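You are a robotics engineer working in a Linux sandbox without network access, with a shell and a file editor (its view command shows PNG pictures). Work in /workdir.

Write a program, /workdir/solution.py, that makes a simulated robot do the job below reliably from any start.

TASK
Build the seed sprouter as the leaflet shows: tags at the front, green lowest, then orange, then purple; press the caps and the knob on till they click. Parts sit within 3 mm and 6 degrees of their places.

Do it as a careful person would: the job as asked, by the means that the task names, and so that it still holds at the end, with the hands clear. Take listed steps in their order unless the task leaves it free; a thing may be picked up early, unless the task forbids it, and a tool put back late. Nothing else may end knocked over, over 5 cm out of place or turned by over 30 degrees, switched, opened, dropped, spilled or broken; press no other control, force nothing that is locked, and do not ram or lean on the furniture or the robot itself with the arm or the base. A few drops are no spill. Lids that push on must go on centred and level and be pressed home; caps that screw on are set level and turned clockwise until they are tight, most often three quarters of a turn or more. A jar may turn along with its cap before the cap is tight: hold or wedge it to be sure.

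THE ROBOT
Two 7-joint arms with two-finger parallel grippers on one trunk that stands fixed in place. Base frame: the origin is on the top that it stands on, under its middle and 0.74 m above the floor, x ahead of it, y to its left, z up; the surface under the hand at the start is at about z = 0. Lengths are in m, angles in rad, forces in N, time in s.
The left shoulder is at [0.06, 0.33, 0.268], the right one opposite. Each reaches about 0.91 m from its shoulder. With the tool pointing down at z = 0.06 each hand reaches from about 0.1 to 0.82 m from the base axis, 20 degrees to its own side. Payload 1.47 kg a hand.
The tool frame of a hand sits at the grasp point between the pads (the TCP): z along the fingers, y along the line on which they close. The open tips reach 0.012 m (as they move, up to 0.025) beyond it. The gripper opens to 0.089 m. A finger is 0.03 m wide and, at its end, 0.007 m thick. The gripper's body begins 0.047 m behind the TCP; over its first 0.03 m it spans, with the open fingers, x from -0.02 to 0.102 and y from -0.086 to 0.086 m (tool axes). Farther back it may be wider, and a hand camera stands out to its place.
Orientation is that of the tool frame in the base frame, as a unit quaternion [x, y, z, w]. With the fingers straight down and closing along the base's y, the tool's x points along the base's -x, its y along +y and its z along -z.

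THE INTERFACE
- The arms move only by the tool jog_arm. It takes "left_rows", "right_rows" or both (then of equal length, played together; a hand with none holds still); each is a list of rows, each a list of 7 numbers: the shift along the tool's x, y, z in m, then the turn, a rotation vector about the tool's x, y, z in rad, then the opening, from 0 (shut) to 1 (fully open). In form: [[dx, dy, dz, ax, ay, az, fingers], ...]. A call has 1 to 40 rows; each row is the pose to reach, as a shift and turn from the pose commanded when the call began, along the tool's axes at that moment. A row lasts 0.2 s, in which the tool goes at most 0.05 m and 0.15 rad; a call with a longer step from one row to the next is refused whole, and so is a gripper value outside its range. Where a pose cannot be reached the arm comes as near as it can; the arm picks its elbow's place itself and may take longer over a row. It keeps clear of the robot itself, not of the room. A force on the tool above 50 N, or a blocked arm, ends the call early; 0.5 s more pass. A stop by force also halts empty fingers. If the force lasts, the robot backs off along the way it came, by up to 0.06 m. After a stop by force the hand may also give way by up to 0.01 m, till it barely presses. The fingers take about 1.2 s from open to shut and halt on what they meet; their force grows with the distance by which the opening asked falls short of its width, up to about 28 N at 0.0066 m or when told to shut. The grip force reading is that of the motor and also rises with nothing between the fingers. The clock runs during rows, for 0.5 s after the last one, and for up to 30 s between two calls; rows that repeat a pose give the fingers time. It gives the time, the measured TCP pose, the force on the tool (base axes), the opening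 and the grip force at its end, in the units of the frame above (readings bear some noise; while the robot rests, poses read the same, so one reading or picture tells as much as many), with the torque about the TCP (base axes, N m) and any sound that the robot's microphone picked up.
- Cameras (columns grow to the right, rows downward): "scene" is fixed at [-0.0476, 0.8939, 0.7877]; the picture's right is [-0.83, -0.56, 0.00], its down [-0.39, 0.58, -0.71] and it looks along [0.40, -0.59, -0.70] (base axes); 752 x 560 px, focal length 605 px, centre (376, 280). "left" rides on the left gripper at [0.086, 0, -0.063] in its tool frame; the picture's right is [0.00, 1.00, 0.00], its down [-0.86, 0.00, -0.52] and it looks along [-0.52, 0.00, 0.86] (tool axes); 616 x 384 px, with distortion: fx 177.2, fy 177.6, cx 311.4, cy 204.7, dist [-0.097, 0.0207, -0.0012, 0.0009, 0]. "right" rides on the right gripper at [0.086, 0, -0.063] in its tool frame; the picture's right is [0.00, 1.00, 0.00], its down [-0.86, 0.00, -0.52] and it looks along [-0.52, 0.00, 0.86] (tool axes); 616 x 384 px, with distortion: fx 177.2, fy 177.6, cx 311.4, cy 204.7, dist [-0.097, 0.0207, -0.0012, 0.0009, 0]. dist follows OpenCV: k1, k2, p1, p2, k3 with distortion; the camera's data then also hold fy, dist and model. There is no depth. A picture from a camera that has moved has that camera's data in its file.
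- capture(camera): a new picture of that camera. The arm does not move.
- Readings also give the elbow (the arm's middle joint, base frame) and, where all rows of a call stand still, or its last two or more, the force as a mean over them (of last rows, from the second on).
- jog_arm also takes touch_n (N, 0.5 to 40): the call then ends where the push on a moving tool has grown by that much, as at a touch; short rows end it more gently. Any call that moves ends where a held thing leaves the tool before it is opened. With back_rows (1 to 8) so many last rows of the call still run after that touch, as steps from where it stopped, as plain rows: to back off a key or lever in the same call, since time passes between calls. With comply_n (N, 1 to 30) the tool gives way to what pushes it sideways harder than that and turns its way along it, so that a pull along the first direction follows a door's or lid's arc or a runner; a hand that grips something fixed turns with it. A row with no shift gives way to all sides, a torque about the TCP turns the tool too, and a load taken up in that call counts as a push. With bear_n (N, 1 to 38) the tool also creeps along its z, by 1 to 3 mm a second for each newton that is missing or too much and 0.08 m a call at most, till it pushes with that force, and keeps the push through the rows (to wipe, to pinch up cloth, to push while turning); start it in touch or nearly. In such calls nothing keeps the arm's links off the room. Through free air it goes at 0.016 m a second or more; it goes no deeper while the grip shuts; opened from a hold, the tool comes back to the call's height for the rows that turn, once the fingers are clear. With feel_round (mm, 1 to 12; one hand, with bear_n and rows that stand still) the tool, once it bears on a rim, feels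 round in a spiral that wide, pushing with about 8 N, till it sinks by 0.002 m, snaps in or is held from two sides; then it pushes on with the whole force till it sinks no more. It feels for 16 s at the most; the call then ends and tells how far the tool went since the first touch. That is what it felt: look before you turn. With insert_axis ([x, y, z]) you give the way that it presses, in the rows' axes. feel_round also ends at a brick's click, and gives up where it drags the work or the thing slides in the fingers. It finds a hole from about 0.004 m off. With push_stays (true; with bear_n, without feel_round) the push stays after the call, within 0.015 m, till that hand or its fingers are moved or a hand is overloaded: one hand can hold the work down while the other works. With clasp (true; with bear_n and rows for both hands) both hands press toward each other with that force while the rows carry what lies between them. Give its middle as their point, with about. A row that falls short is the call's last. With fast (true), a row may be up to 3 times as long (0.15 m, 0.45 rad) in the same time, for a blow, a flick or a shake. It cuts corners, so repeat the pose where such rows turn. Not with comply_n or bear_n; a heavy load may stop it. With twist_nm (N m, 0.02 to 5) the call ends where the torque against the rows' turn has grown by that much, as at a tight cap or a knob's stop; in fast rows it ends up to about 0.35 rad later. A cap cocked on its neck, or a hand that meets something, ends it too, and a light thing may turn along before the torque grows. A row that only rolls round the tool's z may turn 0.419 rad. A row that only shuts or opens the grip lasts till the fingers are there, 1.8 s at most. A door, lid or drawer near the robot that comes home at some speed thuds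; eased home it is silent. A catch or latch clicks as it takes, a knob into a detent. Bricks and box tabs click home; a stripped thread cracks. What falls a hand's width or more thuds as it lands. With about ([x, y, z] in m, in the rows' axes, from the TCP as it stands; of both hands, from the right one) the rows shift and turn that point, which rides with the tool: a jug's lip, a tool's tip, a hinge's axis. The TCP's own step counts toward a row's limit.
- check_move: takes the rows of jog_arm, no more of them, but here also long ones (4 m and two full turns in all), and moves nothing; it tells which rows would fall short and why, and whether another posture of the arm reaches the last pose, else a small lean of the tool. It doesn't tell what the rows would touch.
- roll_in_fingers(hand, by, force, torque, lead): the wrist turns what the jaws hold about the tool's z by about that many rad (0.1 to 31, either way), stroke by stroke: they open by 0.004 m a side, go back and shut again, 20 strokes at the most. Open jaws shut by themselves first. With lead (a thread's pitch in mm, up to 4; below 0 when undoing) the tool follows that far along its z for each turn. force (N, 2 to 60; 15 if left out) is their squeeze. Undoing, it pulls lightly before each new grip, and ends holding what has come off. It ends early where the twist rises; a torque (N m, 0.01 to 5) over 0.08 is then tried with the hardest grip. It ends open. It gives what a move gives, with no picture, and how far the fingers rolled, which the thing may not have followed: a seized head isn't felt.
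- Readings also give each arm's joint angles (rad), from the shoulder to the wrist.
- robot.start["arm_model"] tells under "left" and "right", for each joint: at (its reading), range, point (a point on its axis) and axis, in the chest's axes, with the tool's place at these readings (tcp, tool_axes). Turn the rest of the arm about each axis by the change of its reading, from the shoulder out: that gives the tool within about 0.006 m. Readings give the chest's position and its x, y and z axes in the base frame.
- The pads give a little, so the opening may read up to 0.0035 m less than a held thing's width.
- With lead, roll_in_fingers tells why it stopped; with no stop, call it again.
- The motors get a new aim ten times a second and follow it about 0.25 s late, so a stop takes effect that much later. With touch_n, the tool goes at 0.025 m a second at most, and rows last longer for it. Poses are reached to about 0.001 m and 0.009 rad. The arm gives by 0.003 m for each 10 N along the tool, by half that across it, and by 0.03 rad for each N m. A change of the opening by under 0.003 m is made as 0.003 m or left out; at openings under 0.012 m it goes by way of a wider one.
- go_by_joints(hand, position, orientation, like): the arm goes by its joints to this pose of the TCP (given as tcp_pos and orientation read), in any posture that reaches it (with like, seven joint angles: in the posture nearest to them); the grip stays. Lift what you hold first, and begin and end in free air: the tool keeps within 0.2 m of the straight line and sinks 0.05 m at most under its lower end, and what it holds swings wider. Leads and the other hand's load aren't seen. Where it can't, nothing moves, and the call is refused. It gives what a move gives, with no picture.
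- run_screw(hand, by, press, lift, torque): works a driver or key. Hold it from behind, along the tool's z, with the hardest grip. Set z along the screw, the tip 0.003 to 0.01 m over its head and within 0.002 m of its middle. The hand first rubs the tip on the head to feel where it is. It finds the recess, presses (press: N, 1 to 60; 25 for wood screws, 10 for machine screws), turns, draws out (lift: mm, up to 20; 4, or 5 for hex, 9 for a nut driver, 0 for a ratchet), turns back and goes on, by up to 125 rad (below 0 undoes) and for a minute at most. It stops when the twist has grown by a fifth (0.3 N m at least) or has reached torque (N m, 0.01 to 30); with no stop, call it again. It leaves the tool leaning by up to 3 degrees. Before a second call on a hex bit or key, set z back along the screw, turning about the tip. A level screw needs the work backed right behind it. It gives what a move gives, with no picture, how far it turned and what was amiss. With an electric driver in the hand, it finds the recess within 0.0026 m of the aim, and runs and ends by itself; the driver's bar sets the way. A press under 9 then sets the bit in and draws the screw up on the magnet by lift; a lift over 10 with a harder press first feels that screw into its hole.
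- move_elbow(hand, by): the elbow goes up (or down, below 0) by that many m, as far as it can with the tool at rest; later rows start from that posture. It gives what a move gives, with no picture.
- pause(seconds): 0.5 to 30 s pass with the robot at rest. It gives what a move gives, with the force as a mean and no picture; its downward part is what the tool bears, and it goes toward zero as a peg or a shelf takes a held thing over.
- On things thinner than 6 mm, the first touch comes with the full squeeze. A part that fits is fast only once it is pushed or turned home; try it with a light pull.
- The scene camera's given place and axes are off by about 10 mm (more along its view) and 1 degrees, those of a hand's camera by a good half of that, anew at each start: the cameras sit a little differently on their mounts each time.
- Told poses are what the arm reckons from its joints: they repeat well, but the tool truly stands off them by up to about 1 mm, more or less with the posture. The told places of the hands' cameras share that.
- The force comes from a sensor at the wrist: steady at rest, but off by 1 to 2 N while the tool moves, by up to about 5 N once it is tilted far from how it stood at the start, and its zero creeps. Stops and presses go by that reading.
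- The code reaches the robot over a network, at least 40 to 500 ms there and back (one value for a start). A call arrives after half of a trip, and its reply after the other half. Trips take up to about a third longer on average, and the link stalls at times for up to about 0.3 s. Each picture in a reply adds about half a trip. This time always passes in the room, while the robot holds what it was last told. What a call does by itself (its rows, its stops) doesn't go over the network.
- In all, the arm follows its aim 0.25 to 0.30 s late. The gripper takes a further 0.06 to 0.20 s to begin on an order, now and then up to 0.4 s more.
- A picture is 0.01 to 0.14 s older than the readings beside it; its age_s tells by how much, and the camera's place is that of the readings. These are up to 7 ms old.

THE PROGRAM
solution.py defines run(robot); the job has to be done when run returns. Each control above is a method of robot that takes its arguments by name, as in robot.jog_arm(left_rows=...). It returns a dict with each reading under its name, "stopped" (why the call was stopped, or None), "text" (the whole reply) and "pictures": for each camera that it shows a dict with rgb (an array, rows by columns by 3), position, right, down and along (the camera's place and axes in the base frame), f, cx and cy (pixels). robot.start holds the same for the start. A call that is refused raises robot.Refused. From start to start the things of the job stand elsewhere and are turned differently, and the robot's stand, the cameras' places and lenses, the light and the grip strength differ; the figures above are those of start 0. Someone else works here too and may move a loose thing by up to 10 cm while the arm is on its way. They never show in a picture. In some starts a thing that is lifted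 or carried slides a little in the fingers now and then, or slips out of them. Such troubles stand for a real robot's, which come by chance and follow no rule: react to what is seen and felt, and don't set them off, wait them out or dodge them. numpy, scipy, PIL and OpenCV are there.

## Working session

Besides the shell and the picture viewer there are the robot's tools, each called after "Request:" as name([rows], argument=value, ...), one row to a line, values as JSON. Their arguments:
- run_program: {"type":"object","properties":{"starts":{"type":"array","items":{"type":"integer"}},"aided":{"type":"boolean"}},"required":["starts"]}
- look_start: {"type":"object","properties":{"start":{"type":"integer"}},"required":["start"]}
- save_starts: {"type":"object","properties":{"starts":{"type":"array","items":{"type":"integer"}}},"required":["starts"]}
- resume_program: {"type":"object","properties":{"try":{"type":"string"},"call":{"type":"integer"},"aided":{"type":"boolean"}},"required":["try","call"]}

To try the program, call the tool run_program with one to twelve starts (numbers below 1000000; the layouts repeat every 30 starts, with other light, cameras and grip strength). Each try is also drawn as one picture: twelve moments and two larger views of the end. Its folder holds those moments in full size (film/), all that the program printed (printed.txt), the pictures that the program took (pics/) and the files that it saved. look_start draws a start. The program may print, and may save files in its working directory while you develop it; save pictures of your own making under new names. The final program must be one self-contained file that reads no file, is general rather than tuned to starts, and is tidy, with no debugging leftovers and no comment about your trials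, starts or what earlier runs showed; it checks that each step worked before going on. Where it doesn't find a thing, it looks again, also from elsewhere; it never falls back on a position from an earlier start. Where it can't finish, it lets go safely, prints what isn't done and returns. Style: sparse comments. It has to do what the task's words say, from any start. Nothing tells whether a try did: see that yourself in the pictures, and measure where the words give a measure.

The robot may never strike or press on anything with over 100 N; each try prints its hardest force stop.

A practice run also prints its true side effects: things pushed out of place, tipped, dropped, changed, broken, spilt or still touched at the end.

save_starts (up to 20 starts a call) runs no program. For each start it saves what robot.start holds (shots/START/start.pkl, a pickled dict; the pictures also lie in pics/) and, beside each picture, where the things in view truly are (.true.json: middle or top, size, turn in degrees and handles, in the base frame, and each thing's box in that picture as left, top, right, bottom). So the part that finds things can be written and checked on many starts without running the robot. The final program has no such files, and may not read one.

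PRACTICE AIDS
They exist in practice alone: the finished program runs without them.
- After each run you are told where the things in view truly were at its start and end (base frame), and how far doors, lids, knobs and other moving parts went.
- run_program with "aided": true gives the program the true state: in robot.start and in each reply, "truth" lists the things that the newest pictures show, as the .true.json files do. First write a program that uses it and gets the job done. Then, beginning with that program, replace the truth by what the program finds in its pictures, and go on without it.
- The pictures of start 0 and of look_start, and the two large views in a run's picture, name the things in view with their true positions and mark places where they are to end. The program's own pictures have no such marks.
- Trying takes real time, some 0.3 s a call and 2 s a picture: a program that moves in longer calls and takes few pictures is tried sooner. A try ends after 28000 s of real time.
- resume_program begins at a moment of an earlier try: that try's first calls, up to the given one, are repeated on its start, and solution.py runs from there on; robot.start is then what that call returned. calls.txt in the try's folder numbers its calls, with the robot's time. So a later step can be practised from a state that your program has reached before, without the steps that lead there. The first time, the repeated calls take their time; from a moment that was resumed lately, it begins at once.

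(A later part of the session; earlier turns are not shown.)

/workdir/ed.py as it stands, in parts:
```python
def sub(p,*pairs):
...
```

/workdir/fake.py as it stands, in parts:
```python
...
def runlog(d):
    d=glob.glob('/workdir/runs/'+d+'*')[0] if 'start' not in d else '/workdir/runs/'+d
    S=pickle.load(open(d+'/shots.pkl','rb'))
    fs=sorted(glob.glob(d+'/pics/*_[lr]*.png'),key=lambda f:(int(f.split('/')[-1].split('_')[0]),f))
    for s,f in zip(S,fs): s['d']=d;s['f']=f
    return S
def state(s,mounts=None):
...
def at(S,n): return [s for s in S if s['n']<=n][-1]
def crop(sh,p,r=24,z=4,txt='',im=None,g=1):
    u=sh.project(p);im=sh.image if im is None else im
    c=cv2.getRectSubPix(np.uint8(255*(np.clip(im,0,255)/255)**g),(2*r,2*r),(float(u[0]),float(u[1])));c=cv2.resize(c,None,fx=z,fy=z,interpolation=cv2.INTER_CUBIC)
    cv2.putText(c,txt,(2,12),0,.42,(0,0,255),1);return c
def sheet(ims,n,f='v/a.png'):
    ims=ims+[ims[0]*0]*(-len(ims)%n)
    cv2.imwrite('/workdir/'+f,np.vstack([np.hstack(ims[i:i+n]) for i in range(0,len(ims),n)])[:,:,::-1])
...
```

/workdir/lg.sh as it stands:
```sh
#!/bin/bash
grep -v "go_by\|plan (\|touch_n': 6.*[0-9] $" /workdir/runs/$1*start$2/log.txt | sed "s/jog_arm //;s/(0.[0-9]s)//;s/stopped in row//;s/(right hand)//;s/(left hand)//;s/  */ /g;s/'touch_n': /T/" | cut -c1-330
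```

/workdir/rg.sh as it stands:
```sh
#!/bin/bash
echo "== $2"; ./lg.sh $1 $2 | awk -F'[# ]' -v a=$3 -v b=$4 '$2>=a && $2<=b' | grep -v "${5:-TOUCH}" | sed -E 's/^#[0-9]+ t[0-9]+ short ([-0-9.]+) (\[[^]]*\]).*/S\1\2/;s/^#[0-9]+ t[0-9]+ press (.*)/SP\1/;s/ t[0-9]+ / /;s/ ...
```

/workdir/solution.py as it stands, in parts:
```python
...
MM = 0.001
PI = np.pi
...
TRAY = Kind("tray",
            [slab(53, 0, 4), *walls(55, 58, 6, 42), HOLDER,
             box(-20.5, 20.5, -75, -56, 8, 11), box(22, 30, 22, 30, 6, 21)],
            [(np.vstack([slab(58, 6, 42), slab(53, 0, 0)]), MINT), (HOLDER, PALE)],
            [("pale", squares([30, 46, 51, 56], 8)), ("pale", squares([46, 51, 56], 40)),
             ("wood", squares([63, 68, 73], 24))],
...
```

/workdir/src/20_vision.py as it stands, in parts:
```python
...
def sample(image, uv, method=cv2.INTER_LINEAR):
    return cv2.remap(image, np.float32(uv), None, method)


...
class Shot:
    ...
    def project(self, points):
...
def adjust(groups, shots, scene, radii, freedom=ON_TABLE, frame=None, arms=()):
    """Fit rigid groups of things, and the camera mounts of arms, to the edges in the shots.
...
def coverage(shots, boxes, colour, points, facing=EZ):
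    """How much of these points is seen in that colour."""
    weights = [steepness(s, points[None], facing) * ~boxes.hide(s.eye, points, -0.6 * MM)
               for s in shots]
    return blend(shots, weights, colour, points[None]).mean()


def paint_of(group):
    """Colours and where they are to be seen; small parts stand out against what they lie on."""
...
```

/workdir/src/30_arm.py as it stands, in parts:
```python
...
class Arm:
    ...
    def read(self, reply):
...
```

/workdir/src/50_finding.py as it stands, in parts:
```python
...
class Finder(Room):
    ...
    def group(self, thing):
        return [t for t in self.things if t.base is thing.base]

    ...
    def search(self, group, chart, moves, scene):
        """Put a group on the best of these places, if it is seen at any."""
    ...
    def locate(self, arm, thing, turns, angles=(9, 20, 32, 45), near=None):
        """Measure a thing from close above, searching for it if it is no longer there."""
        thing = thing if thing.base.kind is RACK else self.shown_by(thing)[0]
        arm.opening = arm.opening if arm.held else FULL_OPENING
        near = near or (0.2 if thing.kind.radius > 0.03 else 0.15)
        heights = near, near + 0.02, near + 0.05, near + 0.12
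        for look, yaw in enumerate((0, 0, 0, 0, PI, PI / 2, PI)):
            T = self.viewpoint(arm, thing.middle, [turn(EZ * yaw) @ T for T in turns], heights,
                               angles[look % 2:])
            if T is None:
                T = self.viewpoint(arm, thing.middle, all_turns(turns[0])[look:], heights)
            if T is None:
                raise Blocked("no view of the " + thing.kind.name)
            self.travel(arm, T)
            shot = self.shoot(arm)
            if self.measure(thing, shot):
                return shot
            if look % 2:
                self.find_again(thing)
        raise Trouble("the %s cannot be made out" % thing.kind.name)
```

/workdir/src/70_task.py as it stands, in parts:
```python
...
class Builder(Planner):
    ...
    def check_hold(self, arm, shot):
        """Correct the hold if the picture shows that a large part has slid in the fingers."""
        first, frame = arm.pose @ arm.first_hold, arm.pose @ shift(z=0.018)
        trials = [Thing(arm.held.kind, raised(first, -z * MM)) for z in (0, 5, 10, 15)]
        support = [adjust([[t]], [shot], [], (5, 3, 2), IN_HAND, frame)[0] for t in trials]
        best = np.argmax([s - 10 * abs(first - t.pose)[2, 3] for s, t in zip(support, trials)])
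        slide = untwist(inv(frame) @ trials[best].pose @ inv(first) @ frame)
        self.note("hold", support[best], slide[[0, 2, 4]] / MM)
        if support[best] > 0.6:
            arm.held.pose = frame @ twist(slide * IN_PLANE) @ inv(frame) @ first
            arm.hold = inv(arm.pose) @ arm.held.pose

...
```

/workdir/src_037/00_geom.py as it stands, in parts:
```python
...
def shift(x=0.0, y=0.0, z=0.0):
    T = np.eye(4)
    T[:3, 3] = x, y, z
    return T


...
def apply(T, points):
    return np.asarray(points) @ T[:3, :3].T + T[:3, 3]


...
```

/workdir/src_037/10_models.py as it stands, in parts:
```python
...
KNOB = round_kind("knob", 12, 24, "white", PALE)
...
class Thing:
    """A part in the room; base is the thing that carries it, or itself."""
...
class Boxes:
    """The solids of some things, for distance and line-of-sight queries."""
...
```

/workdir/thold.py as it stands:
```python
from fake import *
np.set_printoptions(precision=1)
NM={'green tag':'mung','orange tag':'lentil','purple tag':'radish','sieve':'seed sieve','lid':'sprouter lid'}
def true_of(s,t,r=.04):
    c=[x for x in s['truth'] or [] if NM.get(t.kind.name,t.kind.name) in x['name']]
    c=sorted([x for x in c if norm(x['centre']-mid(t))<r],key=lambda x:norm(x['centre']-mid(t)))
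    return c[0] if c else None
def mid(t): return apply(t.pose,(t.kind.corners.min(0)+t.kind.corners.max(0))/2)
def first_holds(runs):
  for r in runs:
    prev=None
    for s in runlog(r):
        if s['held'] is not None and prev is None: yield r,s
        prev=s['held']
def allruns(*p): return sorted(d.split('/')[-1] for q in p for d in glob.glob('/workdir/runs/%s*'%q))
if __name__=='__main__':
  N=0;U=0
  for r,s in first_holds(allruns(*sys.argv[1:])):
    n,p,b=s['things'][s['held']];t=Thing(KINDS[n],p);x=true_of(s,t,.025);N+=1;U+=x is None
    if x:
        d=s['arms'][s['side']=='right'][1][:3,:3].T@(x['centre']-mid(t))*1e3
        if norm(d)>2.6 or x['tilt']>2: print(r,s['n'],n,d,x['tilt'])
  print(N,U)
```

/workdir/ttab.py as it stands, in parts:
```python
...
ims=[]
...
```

View /workdir/v/a.png

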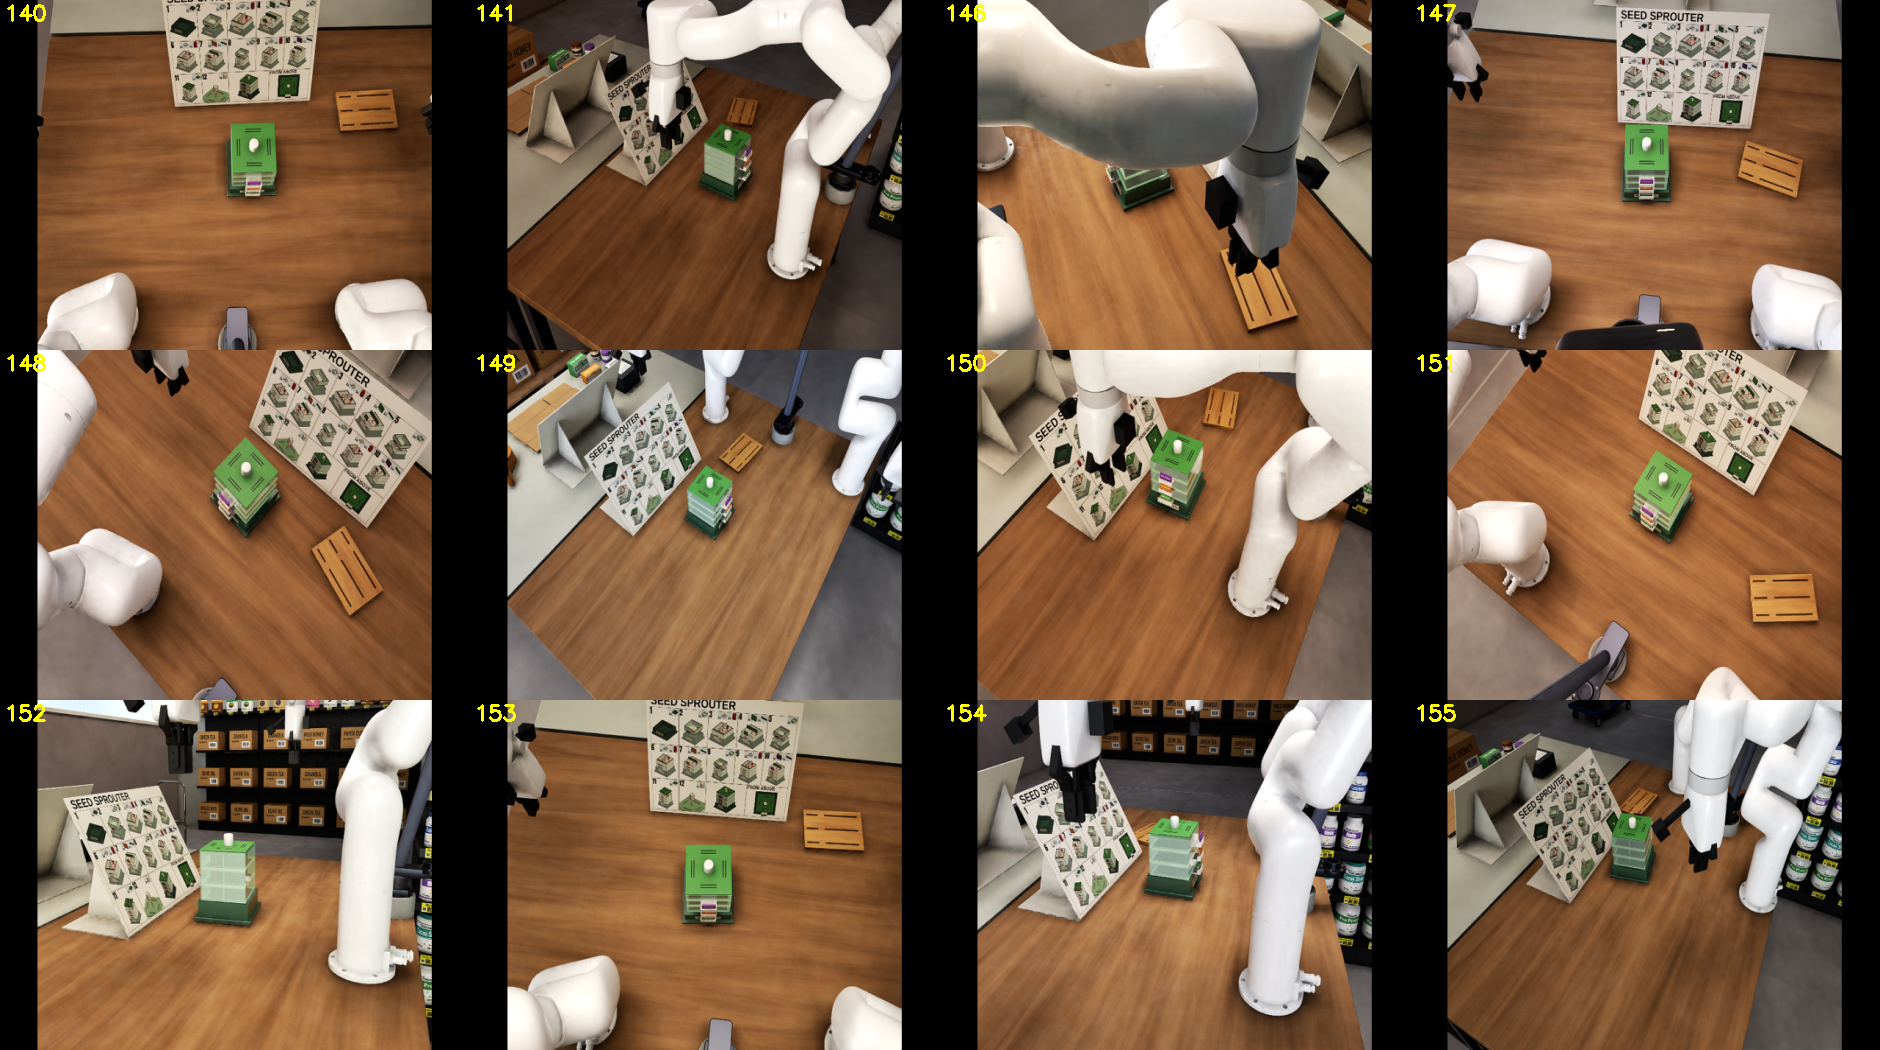

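```bash
cd /workdir && ./rg.sh 038 150 465 530 "TOUCH\|rate knob" | head -40;  grep "rate knob" runs/038_start150/log.txt | head -30; ./rg.sh 038 155 125 152 | cut -c1-400; ./rg.sh 038 149 632 660 | cut -c1-300
```

```text
== 150
#466 overlook 0.149 0.007 
#466 looks (0.69, [146, 10, 12]) (0.39, [146, 10, 12]) (0.26, [401, 238, 166])
#476 looks (0.56, [147, 10, 12]) (0.31, [147, 9, 12])
#476 EXAMINE 4 0.772
#476 find_part [148. 8. 12.] tilt 0 (5.0s)
#481 FELL [148.48 7.55 -0. ]
#483 overlook 0.148 0.008 
#483 looks (0.58, [145, 11, 12]) (0.36, [148, 8, 12]) (0.24, [406, 239, 166])
#492 looks (0.52, [149, 11, 12]) (0.32, [149, 9, 12])
#492 EXAMINE 4 0.739
#492 find_part [148. 8. 12.] tilt 0 (5.2s)
#497 mouth 1.022 False 0.151
#497 seen 1.037 0.0
#499 refine knob 0.947 [ 0.28 -1.54 6.6 ]
#506 refine basin 0.81 [-0.1 0.63 1.5 ]
S12.001[0.36 0.1 ] S12.701[ 0.56 -0.9 ] S1.301[-0.04 0.5 ] SP[-0.8 -0.2 3.7] 2.834 SP[-1. 1.7 5.5] 2.734 SP[-1. 0.8 7. ] 2.734 SP[-2.8 1.8 11. ] 2.534 SP[-4.3 2.2 13.3] 2.734 SP[-7. 2.9 17.8] 2.534 SP[-7.1 3.4 19.9] 2.534 #520 left {} pos [383.6 184.3 187.1] F [-8.6, 4, 21.9] w 0.024 heard: snap
SP[-8.6 4. 21.9] 1.334 #526 end
#462 t1065 rate knob 0 [148.99   6.2   12.  ] (0.0s)
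#462 t1065 rate knob 0 [148.98   6.23  12.  ] (0.0s)
#462 t1065 rate knob 0 [148.97   6.2   12.  ] (0.0s)
#462 t1065 rate knob 0 [148.97   6.18  12.  ] (0.0s)
#462 t1065 rate knob 0 [148.96   6.18  12.  ] (0.0s)
#464 t1068 rate knob 0 [148.98   6.23  12.  ] (0.0s)
#464 t1068 rate knob 0 [149.     6.24  12.  ] (0.0s)
#464 t1068 rate knob 0 [149.01   6.24  12.  ] (0.0s)
#464 t1068 rate knob 0 [148.98   6.27  12.  ] (0.0s)
#464 t1068 rate knob 0 [149.02   6.22  12.  ] (0.0s)
#479 t1105 rate knob 0 [149.06   6.21  12.  ] (0.0s)
#479 t1105 rate knob 0 [149.08   6.17  12.  ] (0.0s)
#479 t1105 rate knob 0 [143.85  11.28  12.  ] (0.0s)
#479 t1105 rate knob 0 [140.77  14.12  12.  ] (0.0s)
#479 t1105 rate knob 0 [149.1   6.2  12. ] (0.0s)
#481 t1107 rate knob 0 [149.12   6.34  12.  ] (0.0s)
#481 t1107 rate knob 0 [149.11   6.29  12.  ] (0.0s)
#481 t1107 rate knob 0 [140.83  14.25  12.  ] (0.0s)
#481 t1107 rate knob 0 [141.02  14.39  12.  ] (0.0s)
#481 t1107 rate knob 0 [149.11   6.31  12.  ] (0.0s)
#497 t1152 rate knob 0.864 [147.82   6.9   12.  ] (0.0s)
== 155
#125 plan tray left 0.009 True [0.42 0.06 0.04]
#127 rate tray 0.824 [525.04 206.55 21. ] 
#127 seen 0.111 0.0
#129 refine tray 0.97 [ 0.45 -0.64 -0.63]
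#136 hold 0.577 [ 0.56 4.02 37.12]
#136 refine basin 0.948 [-0.3 0.5 -0.37]
S6.399[-0.12 -0.13] S7.199[0.48 0.17] S6.099[-0.22 -1.53] S5.999[-0.92 -0.43] S6.599[-0.82 0.37] S8.699[0.08 0.07] #151 hold 0.587 [ 0.34 3.99 37.9 ]
#151 refine basin 0.938 [-0.35 -0.15 0.13]
== 149
#636 down -0.08
#638 plan purple tag left 0.01 True [0.5 0.02 0.12]
#640 rate purple tag 0.908 [200.08 50.09 13. ] 
#640 seen 0.123 0.0
#642 refine purple tag 0.946 [ -0. -0.35 -11.92]
#649 refine basin 0.816 [-0.26 -0.01 0.5 ]
S0.299[ 0.33 -0.7 ] #654 refine basin 0.805 [0.29 0.72 0.17]
#654 confirm 0.895 [ 0.94 -0.34 -0.4 5.71 0.43 -7.57]
#654 plan divider left 1.285 True [ 0.5 -0.06 0.12]
#656 rate rack 0.932 [ 164.42 -104.29 6.5 ] 
#656 seen 0.223 0.003
#658 refine divider 0.931 [-0.05 0.36 -1.19]
```

```bash
cd /workdir && python3 - <<'E'
import glob,re
for f in sorted(glob.glob('runs/0[23]*/log.txt')):
    if int(f[5:8])<25: continue
    L=open(f).read().split('\n');kind=None
    for i,l in enumerate(L):
        m=re.search(r' plan (\w+) (left|right)',l)
        if m: kind=m.group(1)
        m=re.search(r' hold ([\d.]+) (\[.*\])',l)
        if m and kind=='tray' and float(m.group(1))<=0.6:
            sh=[]
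            for x in L[i+1:]:
                if ' plan ' in x or ' hold ' in x: break
                k=re.search(r' short (\S+)',x)
                if k: sh.append(round(float(k.group(1))))
            print(f[5:18],l.split()[0],m.group(1),m.group(2),sh[:6])
E
python3 - <<'E'
from thold import *
S=runlog('038_start150');ims=[];i2=[]
for n in (462,464,479,481,497):
    s=at(S,n);W,sh=state(s);t=Thing(KNOB,shift(.148,.007,0));scene=[x for x in W.things if x.kind is not KNOB]
    print(n,sh.arm.gains,adjust([[t]],[sh],scene,(5,3,2)),[round(coverage([sh],Boxes(scene),*e),2) for e in paint_of([t])])
    ims.append(crop(sh,t.middle,50,2,str(n)));i2.append(crop(sh,t.middle,50,2,im=cv2.imread(s['f'])[:,:,::-1]))
sheet(ims+i2,5)
E
```

```text
025_start30/l #150 0.532 [-0.44 -0.16 -7.65] [0]
025_start33/l #261 0.45 [-0.48 -1.65 22.31] [0]
025_start34/l #154 0.52 [-0.32 -0.03  0.92] [0]
025_start35/l #156 0.107 [ -1.18  -0.55 -34.57] [4, 6, 0]
025_start36/l #153 0.467 [ 0.38  0.07 -1.69] [0]
025_start38/l #254 0.49 [-0.91  0.21  6.37] [0]
025_start49/l #150 0.56 [-0.32  0.28  1.8 ] [0]
025_start49/l #330 0.596 [-0.35  0.71  0.05] [-1]
025_start51/l #263 0.566 [-0.29  2.06 40.09] []
032_start39/l #172 0.565 [ 0.8   0.09 -2.86] [0]
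032_start39/l #392 0.433 [-0.79 -0.17 -2.24] [0]
032_start42/l #189 0.399 [-0.6  -0.33 -1.38] [0]
032_start42/l #378 0.583 [ 0.55  7.05 11.32] [8, 10, 8, 10, 8, 12]
032_start42/l #393 0.589 [ 0.76  6.85 13.37] [8, 8, 10, 7, 10, 7]
032_start42/l #538 0.542 [-1.02  0.18 -2.95] [0]
032_start43/l #298 0.584 [-0.37  0.58  1.36] [0]
032_start43/l #404 0.58 [0.16 0.27 0.79] [0]
032_start44/l #195 0.599 [ 0.36  0.58 -0.53] [0]
032_start45/l #230 0.385 [-0.62  0.57  2.82] [0]
032_start45/l #336 0.588 [ 0.66 -0.81 -2.85] [0]
032_start45/l #441 0.343 [-1.12  3.91 13.82] [4, 4, 8, 4, 4, 8]
032_start45/l #456 0.282 [-1.56  4.07 10.85] [4, 4, 4, 4, 4, 9]
032_start47/l #335 0.449 [-0.68  0.01  2.72] [0]
032_start48/l #218 0.582 [ 0.6  -0.09 -0.48] [4, 4, 6, 4, 4, 5]
032_start48/l #379 0.599 [-0.35  0.99  4.36] [1]
037_start134/ #181 0.598 [-0.6   0.29  0.34] [0]
037_start135/ #155 0.563 [ 0.81  0.38 -7.78] [1]
037_start135/ #376 0.393 [-0.29 -0.27 -3.87] [0]
037_start137/ #268 0.506 [ 0.12  0.29 -1.38] [0]
037_start138/ #348 0.596 [-1.38 -0.05  4.41] [0]
037_start139/ #170 0.569 [-0.61 -0.01  4.69] [0]
037_start139/ #319 0.579 [ 0.53 -0.03  5.49] [0]
037_start141/ #307 0.484 [-0.11  0.28  1.03] [5, 4, 0]
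037_start142/ #315 0.576 [-0.22  0.41 -0.57] [0]
037_start142/ #416 0.555 [ 0.04  0.08 -1.27] [0]
037_start143/ #152 0.575 [-0.02  3.58  8.28] [7, 5, 8, 9, 8, 10]
037_start143/ #167 0.571 [0.1  3.92 8.25] [9, 8, 8, 9, 8, 9]
037_start143/ #213 0.56 [-0.39 -0.56  2.08] [0]
037_start144/ #326 0.392 [ 0.1  -1.29 -1.48] [0]
037_start144/ #465 0.517 [-0.46 -1.17  2.62] [0]
037_start145/ #158 0.509 [-0.26  1.18 -0.33] [4, 4, 3, 0]
037_start145/ #269 0.584 [ 0.11 -0.17 -0.32] [4, 4, 0]
037_start145/ #401 0.493 [-0.58  0.43 -2.67] [0]
038_start140/ #172 0.574 [-0.82  3.08  5.11] [3, 6, 6, 7, 7, 6]
038_start147/ #142 0.587 [ 0.12  0.24 -2.82] [0]
038_start148/ #182 0.569 [-0.18 -0.68 12.19] [0]
038_start149/ #327 0.571 [ 0.63  0.05 -3.83] [4, 0]
038_start151/ #234 0.588 [-0.12  0.25 -2.7 ] [0]
038_start152/ #139 0.477 [-0.65  0.24  3.17] [0]
038_start152/ #360 0.468 [ 0.11  0.32 -9.03] [0]
038_start153/ #286 0.587 [-0.1   0.42 -0.62] [0]
038_start154/ #149 0.526 [1.   0.35 0.72] [4, 5, 0]
038_start154/ #388 0.549 [-0.47 -0.75  1.17] [0]
038_start155/ #136 0.577 [ 0.56  4.02 37.12] [6, 7, 6, 6, 7, 9]
038_start155/ #151 0.587 [ 0.34  3.99 37.9 ] [6, 7, 6, 6, 9, 7]
462 [1. 1. 1.] [np.float64(0.9090909090909091)] [np.float64(0.0), np.float64(0.85)]
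464 [1. 1. 1.] [np.float64(0.9393939393939394)] [np.float64(0.0), np.float64(0.85)]
479 [1. 1. 1.] [np.float64(0.9393939393939394)] [np.float64(0.0), np.float64(0.85)]
481 [1. 1. 1.] [np.float64(0.9393939393939394)] [np.float64(0.0), np.float64(0.85)]
497 [1. 1. 1.] [np.float64(0.918918918918919)] [np.float64(1.0), np.float64(1.0)]
```

View /workdir/v/a.png

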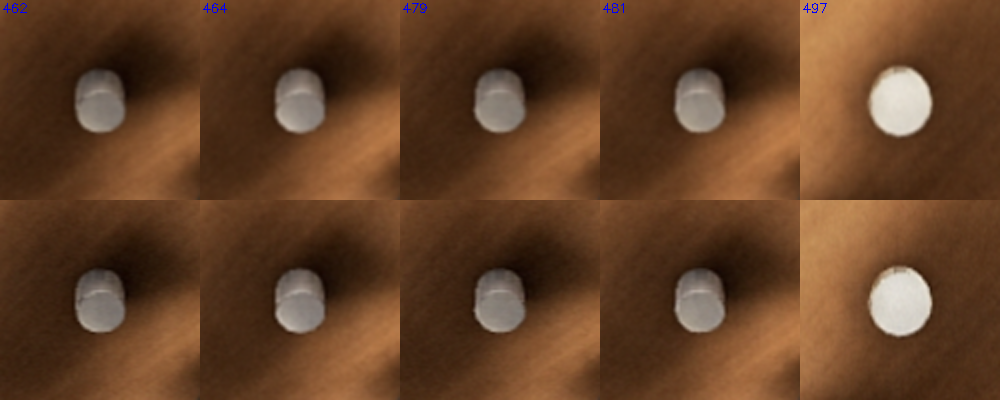

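```bash
cd /workdir && python3 - <<'E'
from thold import *
np.set_printoptions(precision=2)
S=runlog('038_start150')
for n in (462,497):
    s=at(S,n);W,sh=state(s);t=Thing(KNOB,shift(.148,.007,0))
    px=sample(sh.image,sh.project(apply(t.pose,KNOB.paint[0][1])[None]))[0]
    print(sh.arm.gains,np.median(px,0),np.median(sh.image[...,0][sh.colours['wood']>.9]))
E
```

```text
[1.03 1.02 1.  ] [125.75 115.98 109.17] 178.00258
[1.03 1.02 1.  ] [224.69 217.9  206.02] 163.33969
```

```bash
cd /workdir && python3 - <<'E'
from ed import sub
sub('src/50_finding.py','enumerate((0, 0, 0, 0, PI, PI / 2, PI))','enumerate((0, 0, 0, PI, PI, PI / 2, -PI / 2))')
sub('src/70_task.py','''        if support[best] > 0.6:
''','''        if support[best] > (0.5 if arm.held.kind is TRAY and slide[2] > 2.5 * MM else 0.6):
''')
E
./build.sh; rm -rf src_039; cp -r src src_039; cp solution.py solution_039.py
wc solution.py; awk 'length>100' solution.py; grep -n "note\|truth\|open(\|pickle\|print(" solution.py; grep -n "#" solution.py
python3 - <<'E'
import ast,re,collections
s=open('/workdir/solution.py').read();t=ast.parse(s)
words=collections.Counter(re.findall(r'\w+',s))
for n in ast.walk(t):
    if isinstance(n,(ast.FunctionDef,ast.ClassDef)) and words[n.name]<2: print('unused',n.name)
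    if isinstance(n,ast.Name) and isinstance(n.ctx,ast.Store) and words[n.id]<2: print('unused',n.id)
    if isinstance(n,ast.FunctionDef):
        st={x.id for x in ast.walk(n) if isinstance(x,ast.Name) and isinstance(x.ctx,ast.Store)}|{a.arg for a in n.args.args}
        ld={x.id for x in ast.walk(n) if isinstance(x,ast.Name) and isinstance(x.ctx,ast.Load)}
        if st-ld-{'_','self'}: print(n.name,st-ld)
E
```

```text
 1778 10781 85151 solution.py
1671:                print("The %s is pressed down, but no click was heard." % thing.kind.name)
1734:            print("Setback: %s." % trouble)
1771:            print("The sprouter is built.")
1773:            print("Stopped: %s. Not done: %s." % (trouble, ", ".join(k.name for k, _ in todo)))
83:# Colour changes met when crossing an edge from outside to inside.
183:# The rack's solid goes on into the table, so that depth in it counts from its top.
457:    # From afar, the orange tag cannot be told from the rack's wood.
651:        # With the upper arm upright, joints 1 and 3 share an axis.
1281:    # This slanted grasp serves a part both lying and standing.
1450:# How far above its seat, in mm, a part may stop and still have entered it.
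unused run
```

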